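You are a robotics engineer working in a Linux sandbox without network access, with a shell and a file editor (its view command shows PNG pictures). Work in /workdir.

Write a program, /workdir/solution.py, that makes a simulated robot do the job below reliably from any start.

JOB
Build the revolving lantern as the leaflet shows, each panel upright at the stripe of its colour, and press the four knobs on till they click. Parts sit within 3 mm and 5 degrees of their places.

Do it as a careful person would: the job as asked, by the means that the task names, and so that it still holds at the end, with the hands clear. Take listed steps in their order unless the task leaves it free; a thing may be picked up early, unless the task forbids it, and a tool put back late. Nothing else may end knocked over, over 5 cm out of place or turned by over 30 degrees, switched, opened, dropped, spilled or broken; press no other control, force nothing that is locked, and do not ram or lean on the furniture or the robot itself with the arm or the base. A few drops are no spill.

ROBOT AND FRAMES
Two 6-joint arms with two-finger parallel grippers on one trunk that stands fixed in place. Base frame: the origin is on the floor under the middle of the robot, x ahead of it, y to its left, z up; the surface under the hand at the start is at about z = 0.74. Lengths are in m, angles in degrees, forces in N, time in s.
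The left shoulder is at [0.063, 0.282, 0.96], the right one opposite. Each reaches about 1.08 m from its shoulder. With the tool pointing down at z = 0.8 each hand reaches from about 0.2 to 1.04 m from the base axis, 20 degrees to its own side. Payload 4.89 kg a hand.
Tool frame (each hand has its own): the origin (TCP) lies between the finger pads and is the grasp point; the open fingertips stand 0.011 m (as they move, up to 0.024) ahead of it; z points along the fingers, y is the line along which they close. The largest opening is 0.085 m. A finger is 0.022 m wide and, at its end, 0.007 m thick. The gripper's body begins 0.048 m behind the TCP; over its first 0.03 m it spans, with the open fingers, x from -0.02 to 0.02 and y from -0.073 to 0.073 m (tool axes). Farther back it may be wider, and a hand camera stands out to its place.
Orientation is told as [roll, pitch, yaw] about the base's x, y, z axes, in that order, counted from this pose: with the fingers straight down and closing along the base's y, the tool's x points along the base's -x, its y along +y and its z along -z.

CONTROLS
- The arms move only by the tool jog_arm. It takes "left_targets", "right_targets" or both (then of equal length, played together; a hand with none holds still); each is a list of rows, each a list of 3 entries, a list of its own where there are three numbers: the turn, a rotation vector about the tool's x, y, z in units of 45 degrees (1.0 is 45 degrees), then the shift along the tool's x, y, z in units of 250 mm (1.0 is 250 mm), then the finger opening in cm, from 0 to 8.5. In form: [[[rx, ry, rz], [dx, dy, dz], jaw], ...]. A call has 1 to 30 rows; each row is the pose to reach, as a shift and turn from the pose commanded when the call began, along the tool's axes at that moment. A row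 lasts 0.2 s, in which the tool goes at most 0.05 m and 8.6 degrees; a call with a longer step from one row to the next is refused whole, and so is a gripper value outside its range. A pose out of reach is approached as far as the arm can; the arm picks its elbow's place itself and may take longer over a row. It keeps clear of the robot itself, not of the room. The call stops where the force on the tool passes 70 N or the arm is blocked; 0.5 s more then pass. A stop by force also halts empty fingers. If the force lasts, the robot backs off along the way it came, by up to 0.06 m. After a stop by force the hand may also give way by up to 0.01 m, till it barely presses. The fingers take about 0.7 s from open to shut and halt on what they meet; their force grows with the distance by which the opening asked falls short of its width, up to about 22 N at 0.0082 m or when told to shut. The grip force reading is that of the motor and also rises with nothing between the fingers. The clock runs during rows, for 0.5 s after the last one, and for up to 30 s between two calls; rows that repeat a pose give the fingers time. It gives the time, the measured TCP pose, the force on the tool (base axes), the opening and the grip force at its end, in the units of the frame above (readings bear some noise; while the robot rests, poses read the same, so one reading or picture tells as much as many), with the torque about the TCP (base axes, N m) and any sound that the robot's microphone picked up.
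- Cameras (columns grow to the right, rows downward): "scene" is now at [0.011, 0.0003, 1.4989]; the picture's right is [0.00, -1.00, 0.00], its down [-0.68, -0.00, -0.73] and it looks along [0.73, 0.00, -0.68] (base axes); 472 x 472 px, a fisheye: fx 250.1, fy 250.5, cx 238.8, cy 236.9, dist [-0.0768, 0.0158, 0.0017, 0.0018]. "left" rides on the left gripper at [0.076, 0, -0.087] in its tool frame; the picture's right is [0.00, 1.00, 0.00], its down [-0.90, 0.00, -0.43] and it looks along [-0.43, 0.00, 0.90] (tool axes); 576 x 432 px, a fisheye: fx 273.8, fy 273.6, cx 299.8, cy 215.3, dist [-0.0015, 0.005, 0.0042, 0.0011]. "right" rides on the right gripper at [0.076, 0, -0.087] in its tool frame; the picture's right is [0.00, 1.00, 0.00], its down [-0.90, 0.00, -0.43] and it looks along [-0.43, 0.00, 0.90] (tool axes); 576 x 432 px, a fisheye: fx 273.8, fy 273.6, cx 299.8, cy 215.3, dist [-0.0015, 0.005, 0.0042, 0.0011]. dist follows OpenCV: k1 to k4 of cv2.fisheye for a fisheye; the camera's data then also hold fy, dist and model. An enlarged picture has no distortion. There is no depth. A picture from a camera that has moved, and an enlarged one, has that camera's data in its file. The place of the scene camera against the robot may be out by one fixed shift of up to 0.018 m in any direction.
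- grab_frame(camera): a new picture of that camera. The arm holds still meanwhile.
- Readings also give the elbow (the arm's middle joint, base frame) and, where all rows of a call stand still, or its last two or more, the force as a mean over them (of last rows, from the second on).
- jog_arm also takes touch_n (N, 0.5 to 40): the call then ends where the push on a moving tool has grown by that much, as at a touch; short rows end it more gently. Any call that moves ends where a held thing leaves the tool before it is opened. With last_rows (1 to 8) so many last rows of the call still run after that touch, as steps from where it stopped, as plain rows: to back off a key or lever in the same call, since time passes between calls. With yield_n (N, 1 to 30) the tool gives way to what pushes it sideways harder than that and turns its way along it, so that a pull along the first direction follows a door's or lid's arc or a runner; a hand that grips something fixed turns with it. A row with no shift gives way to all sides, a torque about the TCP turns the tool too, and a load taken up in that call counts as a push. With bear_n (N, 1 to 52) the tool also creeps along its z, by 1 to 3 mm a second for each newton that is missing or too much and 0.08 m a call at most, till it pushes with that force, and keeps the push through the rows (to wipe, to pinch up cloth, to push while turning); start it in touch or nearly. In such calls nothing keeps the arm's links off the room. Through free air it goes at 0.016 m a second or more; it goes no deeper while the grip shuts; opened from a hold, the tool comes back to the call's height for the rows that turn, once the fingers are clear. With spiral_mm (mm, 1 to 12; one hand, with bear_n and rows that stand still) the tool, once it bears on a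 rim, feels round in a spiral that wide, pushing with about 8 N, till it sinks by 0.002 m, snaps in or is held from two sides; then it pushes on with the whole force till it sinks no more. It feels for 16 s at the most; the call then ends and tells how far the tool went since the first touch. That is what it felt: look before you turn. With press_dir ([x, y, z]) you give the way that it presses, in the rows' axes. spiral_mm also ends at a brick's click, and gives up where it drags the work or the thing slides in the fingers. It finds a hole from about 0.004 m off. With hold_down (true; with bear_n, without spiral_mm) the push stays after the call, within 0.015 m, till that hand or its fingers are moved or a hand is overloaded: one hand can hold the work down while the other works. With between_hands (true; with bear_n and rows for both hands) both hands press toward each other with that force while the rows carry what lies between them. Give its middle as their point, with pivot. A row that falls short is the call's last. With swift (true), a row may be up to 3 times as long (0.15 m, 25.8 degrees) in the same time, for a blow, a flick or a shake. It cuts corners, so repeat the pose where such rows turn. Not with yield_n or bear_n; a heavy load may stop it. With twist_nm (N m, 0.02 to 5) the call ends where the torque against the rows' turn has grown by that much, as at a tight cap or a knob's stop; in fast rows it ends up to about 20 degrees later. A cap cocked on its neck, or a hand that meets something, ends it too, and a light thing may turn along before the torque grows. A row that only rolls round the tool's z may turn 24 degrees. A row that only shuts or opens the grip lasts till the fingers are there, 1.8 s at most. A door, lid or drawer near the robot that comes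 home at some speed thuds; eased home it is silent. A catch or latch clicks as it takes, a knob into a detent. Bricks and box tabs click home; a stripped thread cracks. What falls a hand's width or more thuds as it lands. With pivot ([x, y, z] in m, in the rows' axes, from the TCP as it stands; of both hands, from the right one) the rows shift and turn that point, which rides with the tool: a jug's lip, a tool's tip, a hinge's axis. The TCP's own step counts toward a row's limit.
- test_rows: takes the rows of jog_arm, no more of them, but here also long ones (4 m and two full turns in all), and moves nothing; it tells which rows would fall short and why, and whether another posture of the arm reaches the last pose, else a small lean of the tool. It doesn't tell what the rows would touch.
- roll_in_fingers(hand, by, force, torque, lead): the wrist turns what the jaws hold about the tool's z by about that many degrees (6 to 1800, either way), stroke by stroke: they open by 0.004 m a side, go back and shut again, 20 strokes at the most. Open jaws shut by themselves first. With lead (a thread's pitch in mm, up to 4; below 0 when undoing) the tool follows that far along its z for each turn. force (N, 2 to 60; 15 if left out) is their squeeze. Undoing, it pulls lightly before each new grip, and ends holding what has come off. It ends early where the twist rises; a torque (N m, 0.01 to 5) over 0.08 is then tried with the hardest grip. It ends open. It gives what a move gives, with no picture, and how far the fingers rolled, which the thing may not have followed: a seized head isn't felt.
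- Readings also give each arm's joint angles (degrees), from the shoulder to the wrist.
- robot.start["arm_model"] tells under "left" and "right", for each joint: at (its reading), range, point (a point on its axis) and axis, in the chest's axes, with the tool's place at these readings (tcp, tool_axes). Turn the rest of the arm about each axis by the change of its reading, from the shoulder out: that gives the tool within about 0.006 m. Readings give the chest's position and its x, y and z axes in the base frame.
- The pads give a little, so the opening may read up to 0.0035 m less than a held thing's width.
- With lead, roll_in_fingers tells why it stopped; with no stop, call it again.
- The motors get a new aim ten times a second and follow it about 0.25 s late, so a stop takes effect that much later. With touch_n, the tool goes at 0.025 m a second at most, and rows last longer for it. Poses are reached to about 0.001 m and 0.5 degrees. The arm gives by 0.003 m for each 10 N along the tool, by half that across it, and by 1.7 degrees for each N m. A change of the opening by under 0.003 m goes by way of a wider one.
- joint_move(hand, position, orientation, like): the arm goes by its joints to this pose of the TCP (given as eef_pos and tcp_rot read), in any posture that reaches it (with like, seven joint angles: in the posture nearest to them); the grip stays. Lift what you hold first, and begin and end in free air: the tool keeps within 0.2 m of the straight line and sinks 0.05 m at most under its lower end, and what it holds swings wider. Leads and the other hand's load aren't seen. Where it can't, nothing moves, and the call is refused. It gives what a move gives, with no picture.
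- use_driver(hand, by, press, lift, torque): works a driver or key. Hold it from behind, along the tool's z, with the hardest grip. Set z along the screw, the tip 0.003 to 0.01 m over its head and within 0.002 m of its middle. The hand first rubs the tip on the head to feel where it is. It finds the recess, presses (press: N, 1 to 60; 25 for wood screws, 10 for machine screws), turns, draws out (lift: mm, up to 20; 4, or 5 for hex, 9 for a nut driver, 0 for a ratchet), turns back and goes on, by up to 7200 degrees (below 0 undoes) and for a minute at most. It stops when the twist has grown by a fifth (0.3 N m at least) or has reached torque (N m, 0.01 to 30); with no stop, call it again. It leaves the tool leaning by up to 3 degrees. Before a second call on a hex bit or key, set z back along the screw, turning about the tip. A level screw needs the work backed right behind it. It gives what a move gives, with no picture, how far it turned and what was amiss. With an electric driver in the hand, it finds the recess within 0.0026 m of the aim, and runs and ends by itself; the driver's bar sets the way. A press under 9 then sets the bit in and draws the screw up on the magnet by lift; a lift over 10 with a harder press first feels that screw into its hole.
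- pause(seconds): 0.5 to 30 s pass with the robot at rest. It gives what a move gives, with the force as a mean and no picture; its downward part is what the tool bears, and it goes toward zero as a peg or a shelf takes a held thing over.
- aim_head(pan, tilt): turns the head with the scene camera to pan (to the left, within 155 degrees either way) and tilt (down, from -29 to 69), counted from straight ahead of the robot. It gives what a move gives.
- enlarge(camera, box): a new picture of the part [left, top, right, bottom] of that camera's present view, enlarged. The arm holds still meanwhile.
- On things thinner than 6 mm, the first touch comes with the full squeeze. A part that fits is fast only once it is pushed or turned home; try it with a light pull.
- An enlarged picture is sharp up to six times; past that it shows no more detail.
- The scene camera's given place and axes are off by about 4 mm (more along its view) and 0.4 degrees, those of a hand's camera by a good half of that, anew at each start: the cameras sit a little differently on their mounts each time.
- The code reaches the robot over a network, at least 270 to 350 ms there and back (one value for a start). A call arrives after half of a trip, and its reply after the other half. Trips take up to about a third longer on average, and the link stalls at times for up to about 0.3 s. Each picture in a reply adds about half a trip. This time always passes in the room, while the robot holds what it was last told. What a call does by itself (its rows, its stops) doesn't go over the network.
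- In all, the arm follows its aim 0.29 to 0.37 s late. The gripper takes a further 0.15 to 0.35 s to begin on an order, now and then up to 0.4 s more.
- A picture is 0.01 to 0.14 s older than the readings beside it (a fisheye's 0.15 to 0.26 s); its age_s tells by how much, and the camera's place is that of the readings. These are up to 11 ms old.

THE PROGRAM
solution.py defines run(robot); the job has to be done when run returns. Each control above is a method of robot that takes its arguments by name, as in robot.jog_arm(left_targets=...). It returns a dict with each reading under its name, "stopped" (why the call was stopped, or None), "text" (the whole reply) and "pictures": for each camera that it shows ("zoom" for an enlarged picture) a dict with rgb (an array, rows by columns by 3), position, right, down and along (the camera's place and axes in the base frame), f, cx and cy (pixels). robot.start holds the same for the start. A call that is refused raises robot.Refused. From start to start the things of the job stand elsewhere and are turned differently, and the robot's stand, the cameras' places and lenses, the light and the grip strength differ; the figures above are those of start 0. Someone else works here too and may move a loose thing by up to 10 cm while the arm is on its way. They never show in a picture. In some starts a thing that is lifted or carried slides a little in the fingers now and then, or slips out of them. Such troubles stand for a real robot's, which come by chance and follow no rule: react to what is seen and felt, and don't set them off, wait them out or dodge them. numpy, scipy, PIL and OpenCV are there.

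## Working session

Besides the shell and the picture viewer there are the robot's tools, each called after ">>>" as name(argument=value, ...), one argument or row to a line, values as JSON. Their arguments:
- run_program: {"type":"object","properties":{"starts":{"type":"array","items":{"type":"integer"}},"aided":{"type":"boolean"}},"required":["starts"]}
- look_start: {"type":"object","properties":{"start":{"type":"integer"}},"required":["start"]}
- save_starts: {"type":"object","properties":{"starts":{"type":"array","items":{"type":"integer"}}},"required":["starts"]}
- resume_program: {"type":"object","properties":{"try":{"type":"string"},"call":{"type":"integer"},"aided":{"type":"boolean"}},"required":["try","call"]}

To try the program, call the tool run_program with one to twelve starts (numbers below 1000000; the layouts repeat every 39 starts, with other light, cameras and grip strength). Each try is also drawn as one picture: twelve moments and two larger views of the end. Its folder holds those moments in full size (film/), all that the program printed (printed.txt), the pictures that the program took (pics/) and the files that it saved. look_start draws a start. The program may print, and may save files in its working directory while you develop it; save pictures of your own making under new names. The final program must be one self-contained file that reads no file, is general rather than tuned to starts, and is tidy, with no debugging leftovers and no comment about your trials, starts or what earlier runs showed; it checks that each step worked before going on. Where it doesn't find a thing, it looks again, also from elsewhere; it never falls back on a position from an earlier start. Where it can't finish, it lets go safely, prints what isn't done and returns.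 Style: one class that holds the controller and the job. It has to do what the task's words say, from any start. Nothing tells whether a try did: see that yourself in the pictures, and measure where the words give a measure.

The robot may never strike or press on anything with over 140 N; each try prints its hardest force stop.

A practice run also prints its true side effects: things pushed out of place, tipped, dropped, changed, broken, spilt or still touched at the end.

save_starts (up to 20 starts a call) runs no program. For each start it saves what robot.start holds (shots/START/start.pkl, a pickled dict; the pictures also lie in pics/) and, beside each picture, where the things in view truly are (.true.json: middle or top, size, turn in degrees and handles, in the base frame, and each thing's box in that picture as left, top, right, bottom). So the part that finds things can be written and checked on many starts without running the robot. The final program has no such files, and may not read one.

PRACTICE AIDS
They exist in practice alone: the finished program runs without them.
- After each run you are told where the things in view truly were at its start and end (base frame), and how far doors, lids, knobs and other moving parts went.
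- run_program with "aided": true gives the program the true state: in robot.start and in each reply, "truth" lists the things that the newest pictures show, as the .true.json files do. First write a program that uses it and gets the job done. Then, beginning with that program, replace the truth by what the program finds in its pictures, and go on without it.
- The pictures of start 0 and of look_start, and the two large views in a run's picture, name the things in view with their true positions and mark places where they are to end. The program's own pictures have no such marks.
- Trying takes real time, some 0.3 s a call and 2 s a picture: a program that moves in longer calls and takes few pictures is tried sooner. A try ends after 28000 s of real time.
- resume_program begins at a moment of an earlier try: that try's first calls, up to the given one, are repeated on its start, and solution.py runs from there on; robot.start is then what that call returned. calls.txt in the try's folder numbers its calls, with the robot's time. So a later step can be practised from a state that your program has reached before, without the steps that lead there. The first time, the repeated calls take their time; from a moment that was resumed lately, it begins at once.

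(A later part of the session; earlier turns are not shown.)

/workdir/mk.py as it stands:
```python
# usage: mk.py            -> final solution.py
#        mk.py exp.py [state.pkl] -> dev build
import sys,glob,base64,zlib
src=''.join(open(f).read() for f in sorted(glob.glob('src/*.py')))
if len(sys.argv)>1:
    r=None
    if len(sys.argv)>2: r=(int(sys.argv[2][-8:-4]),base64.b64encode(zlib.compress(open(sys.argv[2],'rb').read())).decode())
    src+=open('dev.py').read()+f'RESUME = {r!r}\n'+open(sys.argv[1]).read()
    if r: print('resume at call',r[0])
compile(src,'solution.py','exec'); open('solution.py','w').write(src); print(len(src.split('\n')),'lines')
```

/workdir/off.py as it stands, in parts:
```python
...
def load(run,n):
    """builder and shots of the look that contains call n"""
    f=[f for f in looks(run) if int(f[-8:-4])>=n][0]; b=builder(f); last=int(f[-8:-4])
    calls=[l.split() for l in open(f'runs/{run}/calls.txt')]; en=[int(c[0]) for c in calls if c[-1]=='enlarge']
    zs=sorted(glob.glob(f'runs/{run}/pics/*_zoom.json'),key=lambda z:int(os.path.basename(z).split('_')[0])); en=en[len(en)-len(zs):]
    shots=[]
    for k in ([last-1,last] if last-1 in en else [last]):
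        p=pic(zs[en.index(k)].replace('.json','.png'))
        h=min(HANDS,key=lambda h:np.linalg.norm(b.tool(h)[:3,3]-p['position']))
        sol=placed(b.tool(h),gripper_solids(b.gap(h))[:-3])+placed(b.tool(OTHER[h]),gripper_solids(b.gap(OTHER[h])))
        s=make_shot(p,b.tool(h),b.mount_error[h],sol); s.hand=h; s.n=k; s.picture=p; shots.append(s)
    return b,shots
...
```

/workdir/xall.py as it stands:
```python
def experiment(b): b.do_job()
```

>>> run_program(
  starts=[20,21,22,23,24,25,26,27,28],
)

```text
start 20: the program ran to its end; ended at 1796 s after 657 calls; force stops 0; side effects: none; picture: runs/036_start20/film.png
truly, at the start (base frame, m): stub candle middle [0.652, -0.05, 0.759], turned -43.0 degrees; picture drum middle [1.015, 0.445, 0.784], turned -57.0 degrees; grooved post middle [0.759, -0.15, 0.836], turned -86.0 degrees; grooved post middle [0.762, -0.201, 0.836], turned -86.0 degrees; grooved post middle [0.765, -0.253, 0.836], turned -86.0 degrees; grooved post middle [0.769, -0.305, 0.836], turned -86.0 degrees; red blossom panel middle [0.876, 0.258, 0.813], turned -87.0 degrees; yellow butterfly panel middle [0.792, 0.253, 0.813], turned -87.0 degrees; green lotus panel middle [0.918, 0.26, 0.813], turned -87.0 degrees; blue moon panel middle [0.834, 0.255, 0.813], turned -87.0 degrees; top frame middle [0.938, -0.232, 0.744], turned -21.0 degrees; corner knob middle [0.735, 0.344, 0.752], turned -15.0 degrees; corner knob middle [0.664, 0.291, 0.752], turned -170.0 degrees; corner knob middle [0.836, 0.416, 0.752], turned -60.0 degrees; corner knob middle [0.734, 0.291, 0.752], turned -94.0 degrees; post block middle [0.764, -0.227, 0.755], turned -86.0 degrees
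truly, at the end (base frame, m): stub candle middle [0.829, -0.011, 0.769], turned -101.0 degrees; picture drum middle [0.823, 0.011, 0.846], turned -68.0 degrees; grooved post middle [0.865, 0.092, 0.835], turned -162.0 degrees; grooved post middle [0.741, 0.053, 0.835], turned -72.0 degrees; grooved post middle [0.781, -0.071, 0.835], turned 18.0 degrees; grooved post middle [0.906, -0.031, 0.836], turned 108.0 degrees; red blossom panel middle [0.876, 0.258, 0.813], turned -87.0 degrees; yellow butterfly panel middle [0.792, 0.253, 0.813], turned -87.0 degrees; green lotus panel middle [1.005, 0.153, 0.742], turned -8.0 degrees; blue moon panel middle [0.803, 0.073, 0.835], turned 17.0 degrees; top frame middle [0.938, -0.232, 0.744], turned -21.0 degrees; corner knob middle [0.735, 0.344, 0.752], turned -15.0 degrees; corner knob middle [0.664, 0.291, 0.752], turned -170.0 degrees; corner knob middle [0.836, 0.416, 0.752], turned -60.0 degrees; corner knob middle [0.734, 0.291, 0.752], turned -94.0 degrees
Setback: panel 3 does not go into its place.
Setback: the fingers missed panel 3.
Setback: the fingers missed panel 3.
Setback: the fingers missed panel 3.
Setback: the fingers missed panel 3.
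Giving up: the step 'mount' failed again and again.
Setback: floor is not where it was.
Setback: floor is not where it was.
Setback: floor is not where it was.
Setback: floor is not where it was.
Setback: floor is not where it was.
Not done: the step 'shove back' failed again and again.
Not built in: green panel, yellow panel, red panel, frame, yellow-green knob, green-blue knob, red-yellow knob, blue-red knob.

start 21: the program ran to its end; ended at 1795 s after 674 calls; force stops 0; side effects: none; picture: runs/036_start21/film.png
truly, at the start (base frame, m): stub candle middle [0.753, -0.449, 0.759], turned -162.0 degrees; picture drum middle [1.056, 0.314, 0.784], turned 7.0 degrees; grooved post middle [0.683, -0.129, 0.836], turned -98.0 degrees; grooved post middle [0.676, -0.18, 0.836], turned -98.0 degrees; grooved post middle [0.669, -0.232, 0.836], turned -98.0 degrees; grooved post middle [0.663, -0.283, 0.836], turned -98.0 degrees; red blossom panel middle [0.889, 0.192, 0.813], turned -92.0 degrees; yellow butterfly panel middle [0.805, 0.195, 0.813], turned -92.0 degrees; green lotus panel middle [0.931, 0.19, 0.813], turned -92.0 degrees; blue moon panel middle [0.847, 0.193, 0.813], turned -92.0 degrees; top frame middle [0.871, -0.238, 0.744], turned -142.0 degrees; corner knob middle [0.646, 0.266, 0.752], turned 133.0 degrees; corner knob middle [0.655, 0.411, 0.752], turned 60.0 degrees; corner knob middle [0.726, 0.207, 0.752], turned -84.0 degrees; corner knob middle [0.745, 0.452, 0.752], turned -156.0 degrees; post block middle [0.673, -0.206, 0.755], turned -98.0 degrees
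truly, at the end (base frame, m): picture drum middle [0.815, -0.019, 0.846], turned -33.0 degrees; grooved post middle [0.881, 0.046, 0.835], turned 180.0 degrees; grooved post middle [0.881, -0.084, 0.835], turned 91.0 degrees; grooved post middle [0.75, 0.046, 0.835], turned -90.0 degrees; grooved post middle [0.751, -0.085, 0.835], turned 0.0 degrees; red blossom panel middle [0.751, -0.019, 0.835], turned -90.0 degrees; yellow butterfly panel middle [0.816, -0.085, 0.835], turned 0.0 degrees; green lotus panel middle [0.881, -0.018, 0.835], turned -90.0 degrees; blue moon panel middle [0.815, 0.047, 0.835], turned 0.0 degrees; top frame middle [0.815, -0.019, 0.907], turned -180.0 degrees; corner knob middle [0.646, 0.266, 0.752], turned 133.0 degrees; corner knob middle [0.655, 0.411, 0.752], turned 60.0 degrees; corner knob middle [0.787, 0.093, 0.749], turned -102.0 degrees; corner knob middle [0.745, 0.452, 0.752], turned -156.0 degrees
Setback: the fingers missed candle.
Setback: knob 2 slipped out of the fingers.
Setback: no hand can set knob 2 upright.
Setback: no hand can set knob 2 upright.
Setback: no hand can set knob 2 upright.
Setback: no hand can set knob 2 upright.
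Giving up: the step 'mount' failed again and again.
Not built in: yellow-green knob, green-blue knob, red-yellow knob, blue-red knob.

start 22: the program ran to its end; ended at 1527 s after 593 calls; force stops 0; side effects: none; picture: runs/036_start22/film.png
truly, at the start (base frame, m): stub candle middle [0.79, -0.337, 0.759], turned 168.0 degrees; picture drum middle [0.974, 0.184, 0.784], turned 113.0 degrees; grooved post middle [0.709, -0.18, 0.836], turned -107.0 degrees; grooved post middle [0.694, -0.229, 0.836], turned -107.0 degrees; grooved post middle [0.678, -0.279, 0.836], turned -107.0 degrees; grooved post middle [0.662, -0.329, 0.836], turned -107.0 degrees; red blossom panel middle [0.741, 0.203, 0.813], turned -99.0 degrees; yellow butterfly panel middle [0.658, 0.217, 0.813], turned -99.0 degrees; green lotus panel middle [0.783, 0.197, 0.813], turned -99.0 degrees; blue moon panel middle [0.7, 0.21, 0.813], turned -99.0 degrees; top frame middle [0.996, -0.33, 0.744], turned 90.0 degrees; corner knob middle [0.852, 0.242, 0.752], turned -76.0 degrees; corner knob middle [0.663, 0.359, 0.752], turned -35.0 degrees; corner knob middle [0.784, 0.353, 0.752], turned -67.0 degrees; corner knob middle [0.719, 0.372, 0.752], turned 14.0 degrees; panel block middle [0.724, 0.206, 0.753], turned -99.0 degrees
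truly, at the end (base frame, m): picture drum middle [0.822, -0.02, 0.846], turned 73.0 degrees; grooved post middle [0.887, 0.045, 0.835], turned -180.0 degrees; grooved post middle [0.888, -0.085, 0.835], turned 90.0 degrees; grooved post middle [0.757, 0.045, 0.835], turned -90.0 degrees; grooved post middle [0.758, -0.085, 0.835], turned 0.0 degrees; red blossom panel middle [0.757, -0.02, 0.835], turned 90.0 degrees; yellow butterfly panel middle [0.822, -0.085, 0.835], turned 180.0 degrees; green lotus panel middle [0.887, -0.019, 0.835], turned 90.0 degrees; blue moon panel middle [0.821, 0.044, 0.835], turned -180.0 degrees; top frame middle [0.824, -0.019, 0.906], turned -180.0 degrees; corner knob middle [0.758, -0.085, 0.923], turned -73.0 degrees; corner knob middle [0.887, 0.045, 0.923], turned -88.0 degrees; corner knob middle [0.757, 0.045, 0.923], turned -2.0 degrees
The lantern is built.

start 23: the program ran to its end; ended at 1500 s after 587 calls; force stops 0; side effects: none; picture: runs/036_start23/film.png
truly, at the start (base frame, m): stub candle middle [0.922, -0.08, 0.759], turned -46.0 degrees; picture drum middle [0.982, 0.309, 0.784], turned 164.0 degrees; grooved post middle [0.759, -0.074, 0.836], turned -76.0 degrees; grooved post middle [0.772, -0.124, 0.836], turned -76.0 degrees; grooved post middle [0.784, -0.175, 0.836], turned -76.0 degrees; grooved post middle [0.797, -0.225, 0.836], turned -76.0 degrees; red blossom panel middle [0.843, 0.264, 0.813], turned -91.0 degrees; yellow butterfly panel middle [0.759, 0.266, 0.813], turned -91.0 degrees; green lotus panel middle [0.885, 0.264, 0.813], turned -91.0 degrees; blue moon panel middle [0.801, 0.265, 0.813], turned -91.0 degrees; top frame middle [0.964, -0.338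, 0.744], turned 9.0 degrees; corner knob middle [0.632, 0.271, 0.752], turned -138.0 degrees; corner knob middle [0.704, 0.434, 0.752], turned -95.0 degrees; corner knob middle [0.771, 0.447, 0.752], turned 97.0 degrees; corner knob middle [0.856, 0.472, 0.752], turned 79.0 degrees; post block middle [0.778, -0.15, 0.755], turned -76.0 degrees
truly, at the end (base frame, m): stub candle middle [0.823, 0.057, 0.769], turned 33.0 degrees; picture drum middle [0.823, 0.08, 0.846], turned 145.0 degrees; grooved post middle [0.888, 0.146, 0.835], turned -179.0 degrees; grooved post middle [0.757, 0.144, 0.835], turned -89.0 degrees; grooved post middle [0.759, 0.014, 0.835], turned 1.0 degrees; grooved post middle [0.889, 0.015, 0.835], turned 91.0 degrees; red blossom panel middle [0.757, 0.079, 0.835], turned -89.0 degrees; yellow butterfly panel middle [0.823, 0.015, 0.835], turned 0.0 degrees; green lotus panel middle [0.888, 0.082, 0.835], turned -89.0 degrees; blue moon panel middle [0.822, 0.144, 0.835], turned 1.0 degrees; top frame middle [0.823, 0.08, 0.906], turned 91.0 degrees; corner knob middle [0.889, 0.015, 0.923], turned 162.0 degrees; corner knob middle [0.759, 0.014, 0.923], turned -132.0 degrees; corner knob middle [0.757, 0.144, 0.923], turned 57.0 degrees; corner knob middle [0.888, 0.146, 0.923], turned 60.0 degrees
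The lantern is built.

start 24: the program ran to its end; ended at 1487 s after 585 calls; force stops 0; side effects: none; picture: runs/036_start24/film.png
truly, at the start (base frame, m): stub candle middle [0.935, -0.42, 0.759], turned -114.0 degrees; picture drum middle [0.929, 0.373, 0.784], turned 92.0 degrees; grooved post middle [0.695, -0.236, 0.836], turned -68.0 degrees; grooved post middle [0.715, -0.284, 0.836], turned -68.0 degrees; grooved post middle [0.734, -0.333, 0.836], turned -68.0 degrees; grooved post middle [0.754, -0.381, 0.836], turned -68.0 degrees; red blossom panel middle [0.869, 0.179, 0.813], turned -96.0 degrees; yellow butterfly panel middle [0.786, 0.188, 0.813], turned -96.0 degrees; green lotus panel middle [0.911, 0.175, 0.813], turned -96.0 degrees; blue moon panel middle [0.828, 0.184, 0.813], turned -96.0 degrees; top frame middle [1.007, -0.284, 0.744], turned 12.0 degrees; corner knob middle [0.708, 0.353, 0.752], turned -89.0 degrees; corner knob middle [0.65, 0.324, 0.752], turned 118.0 degrees; corner knob middle [0.694, 0.3, 0.752], turned -127.0 degrees; corner knob middle [0.742, 0.451, 0.752], turned -9.0 degrees; post block middle [0.725, -0.309, 0.755], turned -68.0 degrees
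truly, at the end (base frame, m): stub candle middle [0.824, -0.042, 0.769], turned -73.0 degrees; picture drum middle [0.824, -0.02, 0.846], turned 73.0 degrees; grooved post middle [0.888, 0.047, 0.835], turned -179.0 degrees; grooved post middle [0.758, 0.044, 0.835], turned -89.0 degrees; grooved post middle [0.76, -0.085, 0.835], turned 1.0 degrees; grooved post middle [0.89, -0.084, 0.835], turned 91.0 degrees; red blossom panel middle [0.758, -0.02, 0.835], turned -89.0 degrees; yellow butterfly panel middle [0.825, -0.084, 0.835], turned 0.0 degrees; green lotus panel middle [0.888, -0.017, 0.835], turned -89.0 degrees; blue moon panel middle [0.823, 0.045, 0.835], turned 2.0 degrees; top frame middle [0.825, -0.019, 0.906], turned 91.0 degrees; corner knob middle [0.758, 0.044, 0.923], turned -86.0 degrees; corner knob middle [0.888, 0.047, 0.923], turned 94.0 degrees; corner knob middle [0.89, -0.084, 0.923], turned -166.0 degrees; corner knob middle [0.76, -0.085, 0.923], turned -47.0 degrees
The lantern is built.

start 25: the program ran to its end; ended at 1634 s after 657 calls; force stops 0; side effects: none; picture: runs/036_start25/film.png
truly, at the start (base frame, m): stub candle middle [0.793, -0.452, 0.759], turned -13.0 degrees; picture drum middle [0.853, 0.405, 0.784], turned -15.0 degrees; grooved post middle [0.764, -0.188, 0.836], turned -99.0 degrees; grooved post middle [0.756, -0.239, 0.836], turned -99.0 degrees; grooved post middle [0.748, -0.29, 0.836], turned -99.0 degrees; grooved post middle [0.739, -0.342, 0.836], turned -99.0 degrees; red blossom panel middle [0.94, 0.195, 0.813], turned -91.0 degrees; yellow butterfly panel middle [0.856, 0.196, 0.813], turned -91.0 degrees; green lotus panel middle [0.982, 0.194, 0.813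], turned -91.0 degrees; blue moon panel middle [0.898, 0.196, 0.813], turned -91.0 degrees; top frame middle [1.03, -0.302, 0.744], turned 142.0 degrees; corner knob middle [0.682, 0.283, 0.752], turned -158.0 degrees; corner knob middle [0.696, 0.403, 0.752], turned 14.0 degrees; corner knob middle [0.77, 0.382, 0.752], turned 95.0 degrees; corner knob middle [0.728, 0.464, 0.752], turned -97.0 degrees; post block middle [0.752, -0.265, 0.755], turned -99.0 degrees
truly, at the end (base frame, m): picture drum middle [0.822, -0.021, 0.846], turned -36.0 degrees; grooved post middle [0.889, 0.042, 0.835], turned 179.0 degrees; grooved post middle [0.759, 0.045, 0.835], turned -91.0 degrees; grooved post middle [0.756, -0.085, 0.835], turned -1.0 degrees; grooved post middle [0.886, -0.088, 0.835], turned 89.0 degrees; red blossom panel middle [0.757, -0.02, 0.835], turned 89.0 degrees; yellow butterfly panel middle [0.82, -0.087, 0.835], turned -2.0 degrees; green lotus panel middle [0.887, -0.024, 0.835], turned -91.0 degrees; blue moon panel middle [0.824, 0.044, 0.835], turned 0.0 degrees; top frame middle [0.823, -0.021, 0.906], turned 179.0 degrees; corner knob middle [0.886, -0.088, 0.923], turned 159.0 degrees; corner knob middle [0.759, 0.045, 0.923], turned -3.0 degrees; corner knob middle [0.756, -0.085, 0.923], turned 75.0 degrees; corner knob middle [0.889, 0.042, 0.923], turned -137.0 degrees
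Setback: the fingers missed knob 1.
The lantern is built.

start 26: the program ran to its end; ended at 1490 s after 590 calls; force stops 0; side effects: none; picture: runs/036_start26/film.png
truly, at the start (base frame, m): stub candle middle [0.699, -0.43, 0.759], turned -170.0 degrees; picture drum middle [1.018, 0.293, 0.784], turned -79.0 degrees; grooved post middle [0.729, -0.2, 0.836], turned -61.0 degrees; grooved post middle [0.754, -0.245, 0.836], turned -61.0 degrees; grooved post middle [0.78, -0.291, 0.836], turned -61.0 degrees; grooved post middle [0.805, -0.336, 0.836], turned -61.0 degrees; red blossom panel middle [0.819, 0.164, 0.813], turned -89.0 degrees; yellow butterfly panel middle [0.735, 0.163, 0.813], turned -89.0 degrees; green lotus panel middle [0.861, 0.165, 0.813], turned -89.0 degrees; blue moon panel middle [0.777, 0.164, 0.813], turned -89.0 degrees; top frame middle [0.976, -0.24, 0.744], turned -39.0 degrees; corner knob middle [0.783, 0.356, 0.752], turned -134.0 degrees; corner knob middle [0.782, 0.305, 0.752], turned -89.0 degrees; corner knob middle [0.904, 0.299, 0.752], turned -123.0 degrees; corner knob middle [0.725, 0.415, 0.752], turned 135.0 degrees; post block middle [0.767, -0.268, 0.755], turned -61.0 degrees
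truly, at the end (base frame, m): stub candle middle [0.871, -0.041, 0.769], turned 152.0 degrees; picture drum middle [0.871, -0.017, 0.846], turned -117.0 degrees; grooved post middle [0.933, 0.051, 0.835], turned -177.0 degrees; grooved post middle [0.809, -0.085, 0.835], turned 2.0 degrees; grooved post middle [0.803, 0.044, 0.835], turned -87.0 degrees; grooved post middle [0.939, -0.08, 0.835], turned 93.0 degrees; red blossom panel middle [0.805, -0.021, 0.835], turned -87.0 degrees; yellow butterfly panel middle [0.873, -0.083, 0.835], turned 2.0 degrees; green lotus panel middle [0.935, -0.015, 0.835], turned -87.0 degrees; blue moon panel middle [0.868, 0.047, 0.835], turned 4.0 degrees; top frame middle [0.872, -0.017, 0.906], turned 2.0 degrees; corner knob middle [0.933, 0.051, 0.923], turned -82.0 degrees; corner knob middle [0.939, -0.08, 0.923], turned -160.0 degrees; corner knob middle [0.803, 0.044, 0.923], turned 97.0 degrees
The lantern is built.

start 27: the program ran to its end; ended at 1864 s after 639 calls; force stops 0; side effects: none; picture: runs/036_start27/film.png
truly, at the start (base frame, m): stub candle middle [0.852, -0.439, 0.759], turned -136.0 degrees; picture drum middle [1.093, 0.372, 0.784], turned -149.0 degrees; grooved post middle [0.705, -0.181, 0.836], turned -64.0 degrees; grooved post middle [0.728, -0.228, 0.836], turned -64.0 degrees; grooved post middle [0.751, -0.274, 0.836], turned -64.0 degrees; grooved post middle [0.774, -0.321, 0.836], turned -64.0 degrees; red blossom panel middle [0.892, 0.251, 0.813], turned -80.0 degrees; yellow butterfly panel middle [0.809, 0.237, 0.813], turned -80.0 degrees; green lotus panel middle [0.934, 0.258, 0.813], turned -80.0 degrees; blue moon panel middle [0.851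, 0.244, 0.813], turned -80.0 degrees; top frame middle [1.002, -0.353, 0.744], turned 112.0 degrees; corner knob middle [0.744, 0.21, 0.752], turned 79.0 degrees; corner knob middle [0.74, 0.463, 0.752], turned 7.0 degrees; corner knob middle [0.968, 0.367, 0.752], turned -61.0 degrees; corner knob middle [0.864, 0.446, 0.752], turned 100.0 degrees; post block middle [0.74, -0.251, 0.755], turned -64.0 degrees
truly, at the end (base frame, m): stub candle middle [0.872, 0.011, 0.769], turned -174.0 degrees; picture drum middle [0.871, 0.034, 0.846], turned 175.0 degrees; grooved post middle [0.932, 0.105, 0.836], turned -177.0 degrees; grooved post middle [0.802, 0.098, 0.836], turned -87.0 degrees; grooved post middle [0.81, -0.034, 0.835], turned 3.0 degrees; grooved post middle [0.94, -0.027, 0.835], turned 93.0 degrees; red blossom panel middle [0.807, 0.03, 0.835], turned -87.0 degrees; yellow butterfly panel middle [0.875, -0.031, 0.835], turned 2.0 degrees; green lotus panel middle [0.936, 0.038, 0.835], turned -87.0 degrees; blue moon panel middle [0.867, 0.102, 0.835], turned 3.0 degrees; top frame middle [0.869, 0.067, 0.919], turned -177.0 degrees; corner knob middle [0.744, 0.21, 0.752], turned 79.0 degrees; corner knob middle [0.74, 0.463, 0.752], turned 7.0 degrees; corner knob middle [0.968, 0.367, 0.752], turned -61.0 degrees; corner knob middle [0.864, 0.446, 0.752], turned 100.0 degrees
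Setback: not in sight: knob 3.
Setback: frame slipped out of the fingers.
Setback: frame is not in sight.
Setback: frame is not in sight.
Setback: frame is not in sight.
Setback: frame is not in sight.
Giving up: the step 'mount' failed again and again.
Not built in: frame, yellow-green knob, green-blue knob, red-yellow knob, blue-red knob.

start 28: the program ran to its end; ended at 1469 s after 589 calls; force stops 0; side effects: none; picture: runs/036_start28/film.png
truly, at the start (base frame, m): stub candle middle [0.845, -0.497, 0.759], turned -163.0 degrees; picture drum middle [0.992, 0.321, 0.784], turned 90.0 degrees; grooved post middle [0.72, -0.195, 0.836], turned -105.0 degrees; grooved post middle [0.706, -0.246, 0.836], turned -105.0 degrees; grooved post middle [0.693, -0.296, 0.836], turned -105.0 degrees; grooved post middle [0.679, -0.346, 0.836], turned -105.0 degrees; red blossom panel middle [0.842, 0.202, 0.813], turned -78.0 degrees; yellow butterfly panel middle [0.76, 0.184, 0.813], turned -78.0 degrees; green lotus panel middle [0.883, 0.211, 0.813], turned -78.0 degrees; blue moon panel middle [0.801, 0.193, 0.813], turned -78.0 degrees; top frame middle [0.967, -0.403, 0.744], turned -99.0 degrees; corner knob middle [0.647, 0.186, 0.752], turned 40.0 degrees; corner knob middle [0.679, 0.386, 0.752], turned 64.0 degrees; corner knob middle [0.83, 0.361, 0.752], turned 75.0 degrees; corner knob middle [0.827, 0.465, 0.752], turned 18.0 degrees; panel block middle [0.825, 0.198, 0.753], turned -78.0 degrees
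truly, at the end (base frame, m): picture drum middle [0.822, -0.019, 0.846], turned 71.0 degrees; grooved post middle [0.886, 0.048, 0.835], turned -179.0 degrees; grooved post middle [0.756, 0.045, 0.835], turned -89.0 degrees; grooved post middle [0.759, -0.085, 0.835], turned 1.0 degrees; grooved post middle [0.889, -0.083, 0.835], turned 91.0 degrees; red blossom panel middle [0.757, -0.02, 0.835], turned -89.0 degrees; yellow butterfly panel middle [0.824, -0.084, 0.835], turned 0.0 degrees; green lotus panel middle [0.887, -0.018, 0.835], turned -89.0 degrees; blue moon panel middle [0.821, 0.046, 0.835], turned 1.0 degrees; top frame middle [0.824, -0.019, 0.906], turned -179.0 degrees; corner knob middle [0.756, 0.045, 0.923], turned 21.0 degrees; corner knob middle [0.758, -0.085, 0.923], turned 25.0 degrees; corner knob middle [0.889, -0.083, 0.923], turned 34.0 degrees
The lantern is built.
```

View /workdir/runs/036_start20/film.png

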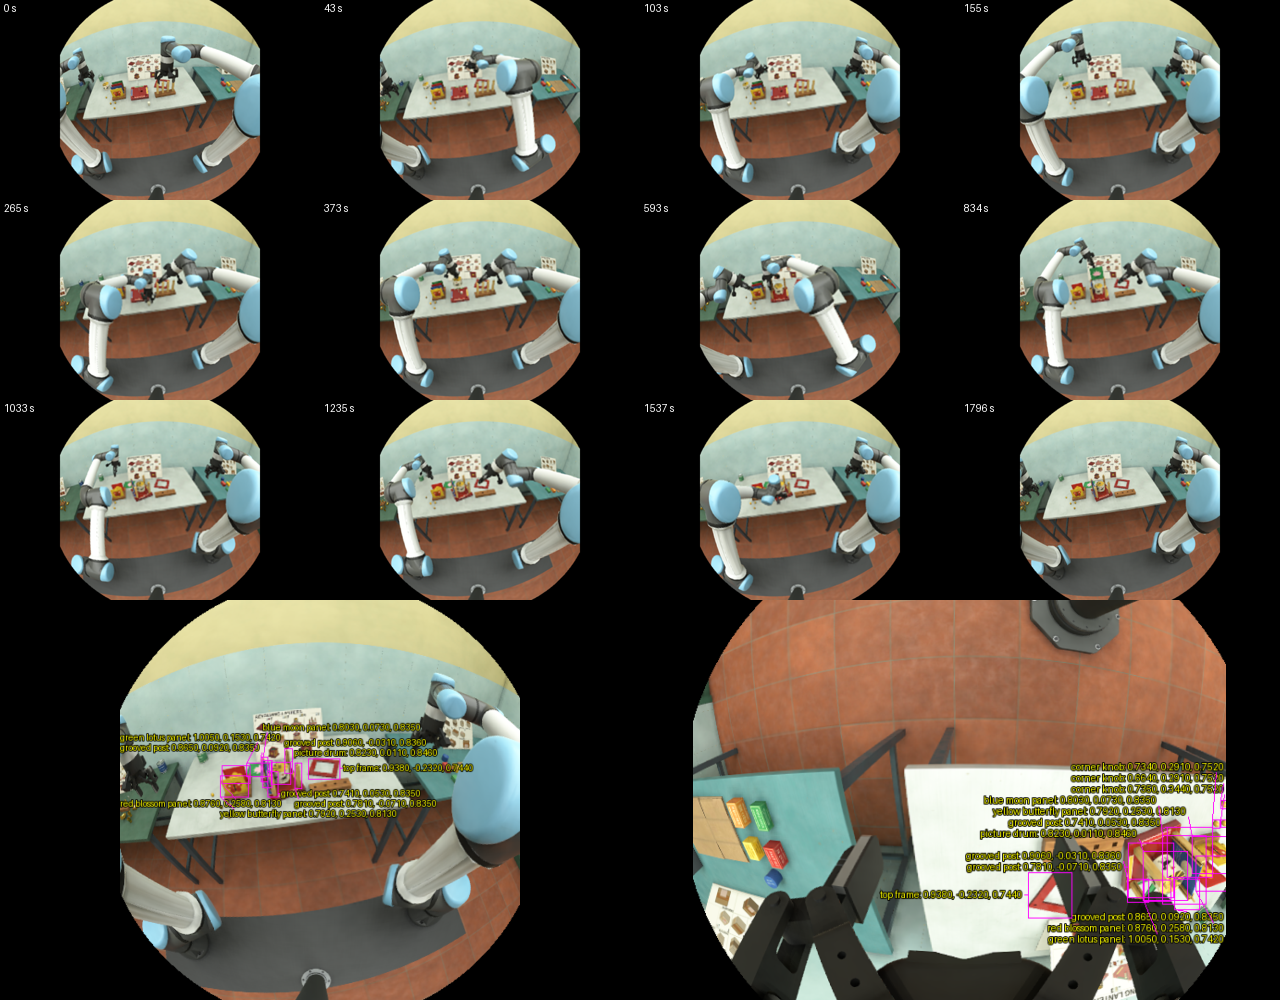

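```bash
cd /workdir; ls runs/036_start20 | head; sed -n '325,400p' runs/036_start20/calls.txt | cut -c1-250
```

```text
calls.txt
film
film.png
pics
printed.txt
solution.py
325 840.0 s jog_arm
326 842.1 s jog_arm
327 844.4 s jog_arm
328 845.8 s pause
329 846.1 s enlarge
330 846.7 s enlarge
331 853.7 s jog_arm
332 856.6 s jog_arm
333 858.3 s jog_arm
334 860.4 s jog_arm
335 862.8 s jog_arm
336 865.1 s jog_arm
337 866.5 s pause
338 866.8 s enlarge
339 867.4 s enlarge
340 872.6 s jog_arm
341 874.6 s jog_arm
342 875.8 s jog_arm
343 877.1 s pause
344 877.5 s enlarge
345 878.0 s enlarge
346 883.5 s jog_arm
347 885.1 s jog_arm
348 887.3 s jog_arm
349 888.6 s pause
350 889.0 s enlarge
351 889.6 s enlarge
352 895.6 s jog_arm
353 897.3 s jog_arm
354 898.5 s jog_arm
355 899.8 s pause
356 900.2 s enlarge
357 900.7 s enlarge
358 906.2 s jog_arm
359 908.2 s jog_arm
360 909.6 s jog_arm
361 911.0 s pause
362 911.4 s enlarge
363 911.9 s enlarge
364 917.7 s jog_arm
365 919.6 s jog_arm
366 920.8 s jog_arm
367 922.1 s pause
368 922.5 s enlarge
369 923.1 s enlarge
370 928.2 s jog_arm
371 929.8 s jog_arm
372 931.0 s jog_arm
373 932.3 s pause
374 932.7 s enlarge
375 933.3 s enlarge
376 938.8 s jog_arm
377 940.3 s jog_arm
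378 941.5 s jog_arm
379 942.9 s pause
380 943.2 s enlarge
381 943.8 s enlarge
382 949.5 s jog_arm
383 951.3 s jog_arm
384 952.5 s jog_arm
385 953.8 s pause
386 954.2 s enlarge
387 954.8 s enlarge
388 959.2 s jog_arm
389 961.1 s jog_arm
390 962.3 s jog_arm
391 963.6 s pause
392 964.0 s enlarge
393 964.6 s enlarge
394 969.1 s jog_arm
395 971.2 s jog_arm
396 972.4 s jog_arm
397 973.8 s pause
398 974.1 s enlarge
399 974.8 s enlarge
400 979.8 s jog_arm
```

```bash
cd /workdir; cat > mo.py <<'E'
# montage of a run's zoom pictures: mo.py RUN first_index count [cols]
import sys,glob,cv2,numpy as np
run,i0,n=sys.argv[1],int(sys.argv[2]),int(sys.argv[3]); cols=int(sys.argv[4]) if len(sys.argv)>4 else 4
calls=[l.split() for l in open(f'runs/{run}/calls.txt') if l[0].isdigit()]
en=[int(c[0]) for c in calls if c[-1]=='enlarge']
fs=sorted(glob.glob(f'runs/{run}/pics/*_zoom.png'),key=lambda f:int(f.split('/')[-1].split('_')[0]))
assert len(fs)==len(en),(len(fs),len(en))
ims=[]; S=1600//cols
for c,f in [(c,f) for c,f in zip(en,fs) if c>=i0][:n]:
    im=cv2.resize(cv2.imread(f),(S,S),interpolation=cv2.INTER_AREA)[::-1,::-1].copy(); cv2.putText(im,str(c),(5,22),0,.8,(255,0,255),2); ims.append(im)
while len(ims)%cols: ims.append(ims[0]*0)
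cv2.imwrite('v.jpg',np.vstack([np.hstack(ims[i:i+cols]) for i in range(0,len(ims),cols)]))
E
python mo.py 036_start20 305 16
```

```text
(no output)
```

View /workdir/v.jpg

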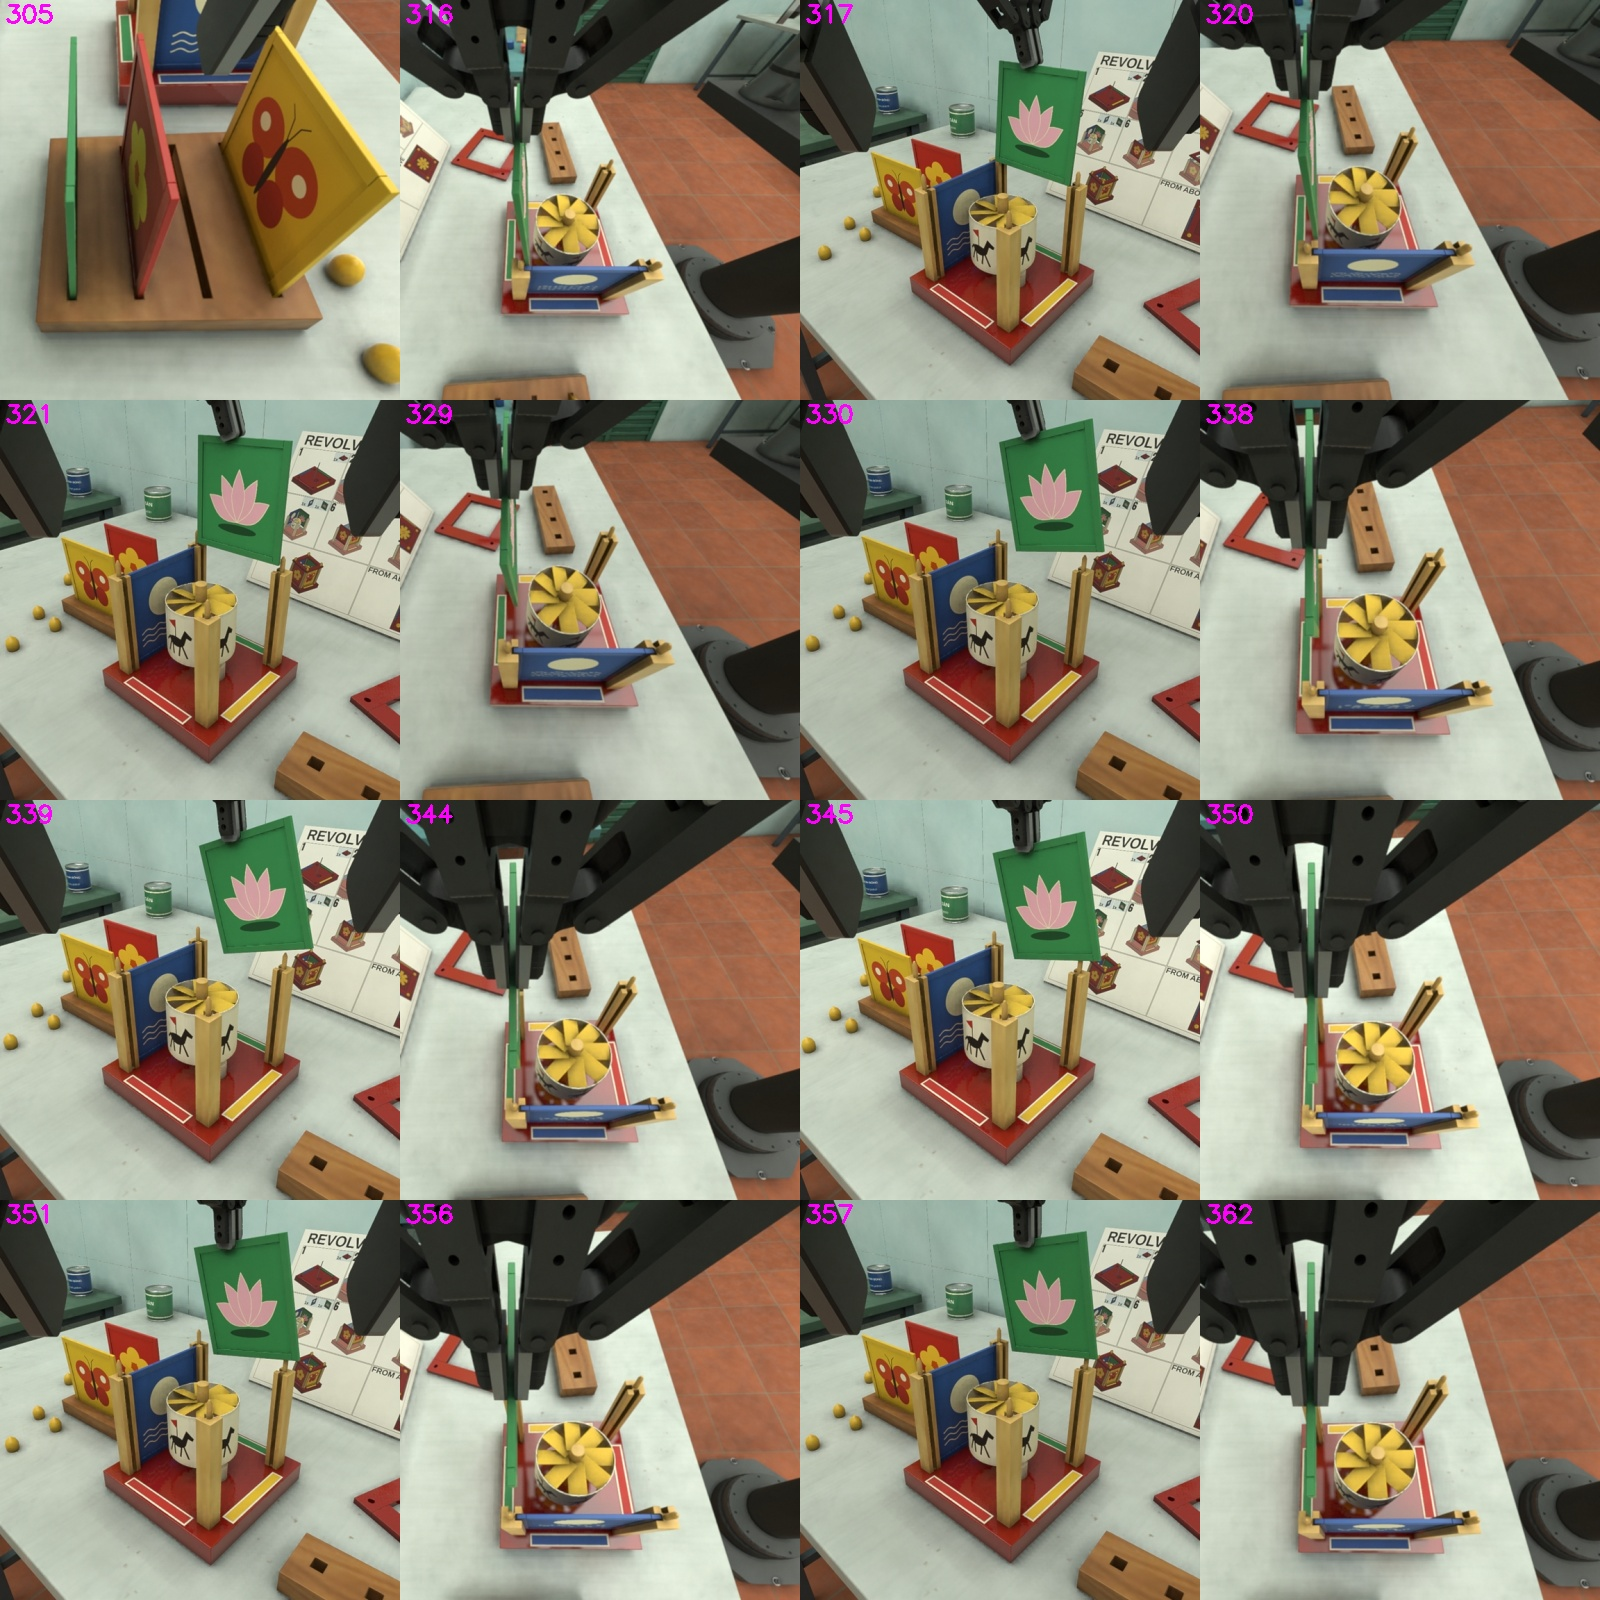

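```bash
cd /workdir; python mk.py xall.py; python mo.py 036_start27 480 16; cp v.jpg v27.jpg; python mo.py 036_start21 545 16; cp v.jpg v21.jpg; cat runs/036_start21/printed.txt | head -3
```

```text
1857 lines
Setback: the fingers missed candle.
Setback: knob 2 slipped out of the fingers.
Setback: no hand can set knob 2 upright.
```

>>> run_program(
  starts=[20,21,27],
)

```text
start 20: the program ran to its end; ended at 1551 s after 612 calls; force stops 0; side effects: none; picture: runs/037_start20/film.png
truly, at the start (base frame, m): stub candle middle [0.652, -0.05, 0.759], turned -43.0 degrees; picture drum middle [1.015, 0.445, 0.784], turned -57.0 degrees; grooved post middle [0.759, -0.15, 0.836], turned -86.0 degrees; grooved post middle [0.762, -0.201, 0.836], turned -86.0 degrees; grooved post middle [0.765, -0.253, 0.836], turned -86.0 degrees; grooved post middle [0.769, -0.305, 0.836], turned -86.0 degrees; red blossom panel middle [0.876, 0.258, 0.813], turned -87.0 degrees; yellow butterfly panel middle [0.792, 0.253, 0.813], turned -87.0 degrees; green lotus panel middle [0.918, 0.26, 0.813], turned -87.0 degrees; blue moon panel middle [0.834, 0.255, 0.813], turned -87.0 degrees; top frame middle [0.938, -0.232, 0.744], turned -21.0 degrees; corner knob middle [0.735, 0.344, 0.752], turned -15.0 degrees; corner knob middle [0.664, 0.291, 0.752], turned -170.0 degrees; corner knob middle [0.836, 0.416, 0.752], turned -60.0 degrees; corner knob middle [0.734, 0.291, 0.752], turned -94.0 degrees; post block middle [0.764, -0.227, 0.755], turned -86.0 degrees
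truly, at the end (base frame, m): stub candle middle [0.819, 0.007, 0.769], turned -125.0 degrees; picture drum middle [0.819, 0.03, 0.846], turned -96.0 degrees; grooved post middle [0.884, 0.095, 0.835], turned -180.0 degrees; grooved post middle [0.754, 0.095, 0.835], turned -90.0 degrees; grooved post middle [0.754, -0.035, 0.835], turned -1.0 degrees; grooved post middle [0.884, -0.035, 0.835], turned 90.0 degrees; red blossom panel middle [0.754, 0.03, 0.835], turned -90.0 degrees; yellow butterfly panel middle [0.819, -0.035, 0.835], turned -1.0 degrees; green lotus panel middle [0.883, 0.03, 0.835], turned -90.0 degrees; blue moon panel middle [0.818, 0.094, 0.835], turned 0.0 degrees; top frame middle [0.819, 0.03, 0.906], turned 0.0 degrees; corner knob middle [0.754, -0.035, 0.923], turned -36.0 degrees; corner knob middle [0.884, 0.095, 0.923], turned 172.0 degrees; corner knob middle [0.754, 0.095, 0.923], turned -81.0 degrees; corner knob middle [0.884, -0.035, 0.923], turned -114.0 degrees
Setback: frame slipped out of the fingers.
The lantern is built.

start 21: the program ran to its end; ended at 1467 s after 576 calls; force stops 0; side effects: none; picture: runs/037_start21/film.png
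truly, at the start (base frame, m): stub candle middle [0.753, -0.449, 0.759], turned -162.0 degrees; picture drum middle [1.056, 0.314, 0.784], turned 7.0 degrees; grooved post middle [0.683, -0.129, 0.836], turned -98.0 degrees; grooved post middle [0.676, -0.18, 0.836], turned -98.0 degrees; grooved post middle [0.669, -0.232, 0.836], turned -98.0 degrees; grooved post middle [0.663, -0.283, 0.836], turned -98.0 degrees; red blossom panel middle [0.889, 0.192, 0.813], turned -92.0 degrees; yellow butterfly panel middle [0.805, 0.195, 0.813], turned -92.0 degrees; green lotus panel middle [0.931, 0.19, 0.813], turned -92.0 degrees; blue moon panel middle [0.847, 0.193, 0.813], turned -92.0 degrees; top frame middle [0.871, -0.238, 0.744], turned -142.0 degrees; corner knob middle [0.646, 0.266, 0.752], turned 133.0 degrees; corner knob middle [0.655, 0.411, 0.752], turned 60.0 degrees; corner knob middle [0.726, 0.207, 0.752], turned -84.0 degrees; corner knob middle [0.745, 0.452, 0.752], turned -156.0 degrees; post block middle [0.673, -0.206, 0.755], turned -98.0 degrees
truly, at the end (base frame, m): picture drum middle [0.815, -0.019, 0.846], turned -29.0 degrees; grooved post middle [0.88, 0.046, 0.835], turned -179.0 degrees; grooved post middle [0.881, -0.084, 0.835], turned 91.0 degrees; grooved post middle [0.749, 0.045, 0.835], turned -89.0 degrees; grooved post middle [0.751, -0.085, 0.835], turned -1.0 degrees; red blossom panel middle [0.751, -0.019, 0.835], turned -89.0 degrees; yellow butterfly panel middle [0.816, -0.085, 0.835], turned 0.0 degrees; green lotus panel middle [0.881, -0.018, 0.835], turned -89.0 degrees; blue moon panel middle [0.814, 0.045, 0.835], turned 0.0 degrees; top frame middle [0.815, -0.02, 0.907], turned -180.0 degrees; corner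 knob middle [0.88, 0.046, 0.923], turned 109.0 degrees; corner knob middle [0.749, 0.045, 0.923], turned 20.0 degrees; corner knob middle [0.882, -0.084, 0.923], turned -103.0 degrees; corner knob middle [0.751, -0.085, 0.923], turned 165.0 degrees
The lantern is built.

start 27: the program ran to its end; ended at 772 s after 219 calls; force stops 0; side effects: none; picture: runs/037_start27/film.png
truly, at the start (base frame, m): stub candle middle [0.852, -0.439, 0.759], turned -136.0 degrees; picture drum middle [1.093, 0.372, 0.784], turned -149.0 degrees; grooved post middle [0.705, -0.181, 0.836], turned -64.0 degrees; grooved post middle [0.728, -0.228, 0.836], turned -64.0 degrees; grooved post middle [0.751, -0.274, 0.836], turned -64.0 degrees; grooved post middle [0.774, -0.321, 0.836], turned -64.0 degrees; red blossom panel middle [0.892, 0.251, 0.813], turned -80.0 degrees; yellow butterfly panel middle [0.809, 0.237, 0.813], turned -80.0 degrees; green lotus panel middle [0.934, 0.258, 0.813], turned -80.0 degrees; blue moon panel middle [0.851, 0.244, 0.813], turned -80.0 degrees; top frame middle [1.002, -0.353, 0.744], turned 112.0 degrees; corner knob middle [0.744, 0.21, 0.752], turned 79.0 degrees; corner knob middle [0.74, 0.463, 0.752], turned 7.0 degrees; corner knob middle [0.968, 0.367, 0.752], turned -61.0 degrees; corner knob middle [0.864, 0.446, 0.752], turned 100.0 degrees; post block middle [0.74, -0.251, 0.755], turned -64.0 degrees
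truly, at the end (base frame, m): stub candle middle [0.852, -0.439, 0.759], turned -136.0 degrees; picture drum middle [1.093, 0.372, 0.784], turned -149.0 degrees; grooved post middle [0.705, -0.181, 0.836], turned -64.0 degrees; grooved post middle [0.728, -0.228, 0.836], turned -64.0 degrees; grooved post middle [0.751, -0.274, 0.836], turned -64.0 degrees; grooved post middle [0.774, -0.321, 0.836], turned -64.0 degrees; red blossom panel middle [0.892, 0.251, 0.813], turned -80.0 degrees; yellow butterfly panel middle [0.809, 0.237, 0.813], turned -80.0 degrees; green lotus panel middle [0.934, 0.258, 0.813], turned -80.0 degrees; blue moon panel middle [0.851, 0.244, 0.813], turned -80.0 degrees; top frame middle [1.002, -0.353, 0.744], turned 112.0 degrees; corner knob middle [0.744, 0.21, 0.752], turned 79.0 degrees; corner knob middle [0.74, 0.463, 0.752], turned 7.0 degrees; corner knob middle [0.968, 0.367, 0.752], turned -61.0 degrees; corner knob middle [0.864, 0.446, 0.752], turned 100.0 degrees
Setback: not in sight: knob 3.
Setback: not in sight: knob 3.
Setback: not in sight: knob 3.
Setback: not in sight: knob 3.
Setback: not in sight: knob 3.
Giving up: the step 'take stock' failed again and again.
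Not built in: candle, drum, green-blue post, yellow-green post, blue-red post, red-yellow post, blue panel, green panel, yellow panel, red panel, frame, yellow-green knob, green-blue knob, red-yellow knob, blue-red knob.
```

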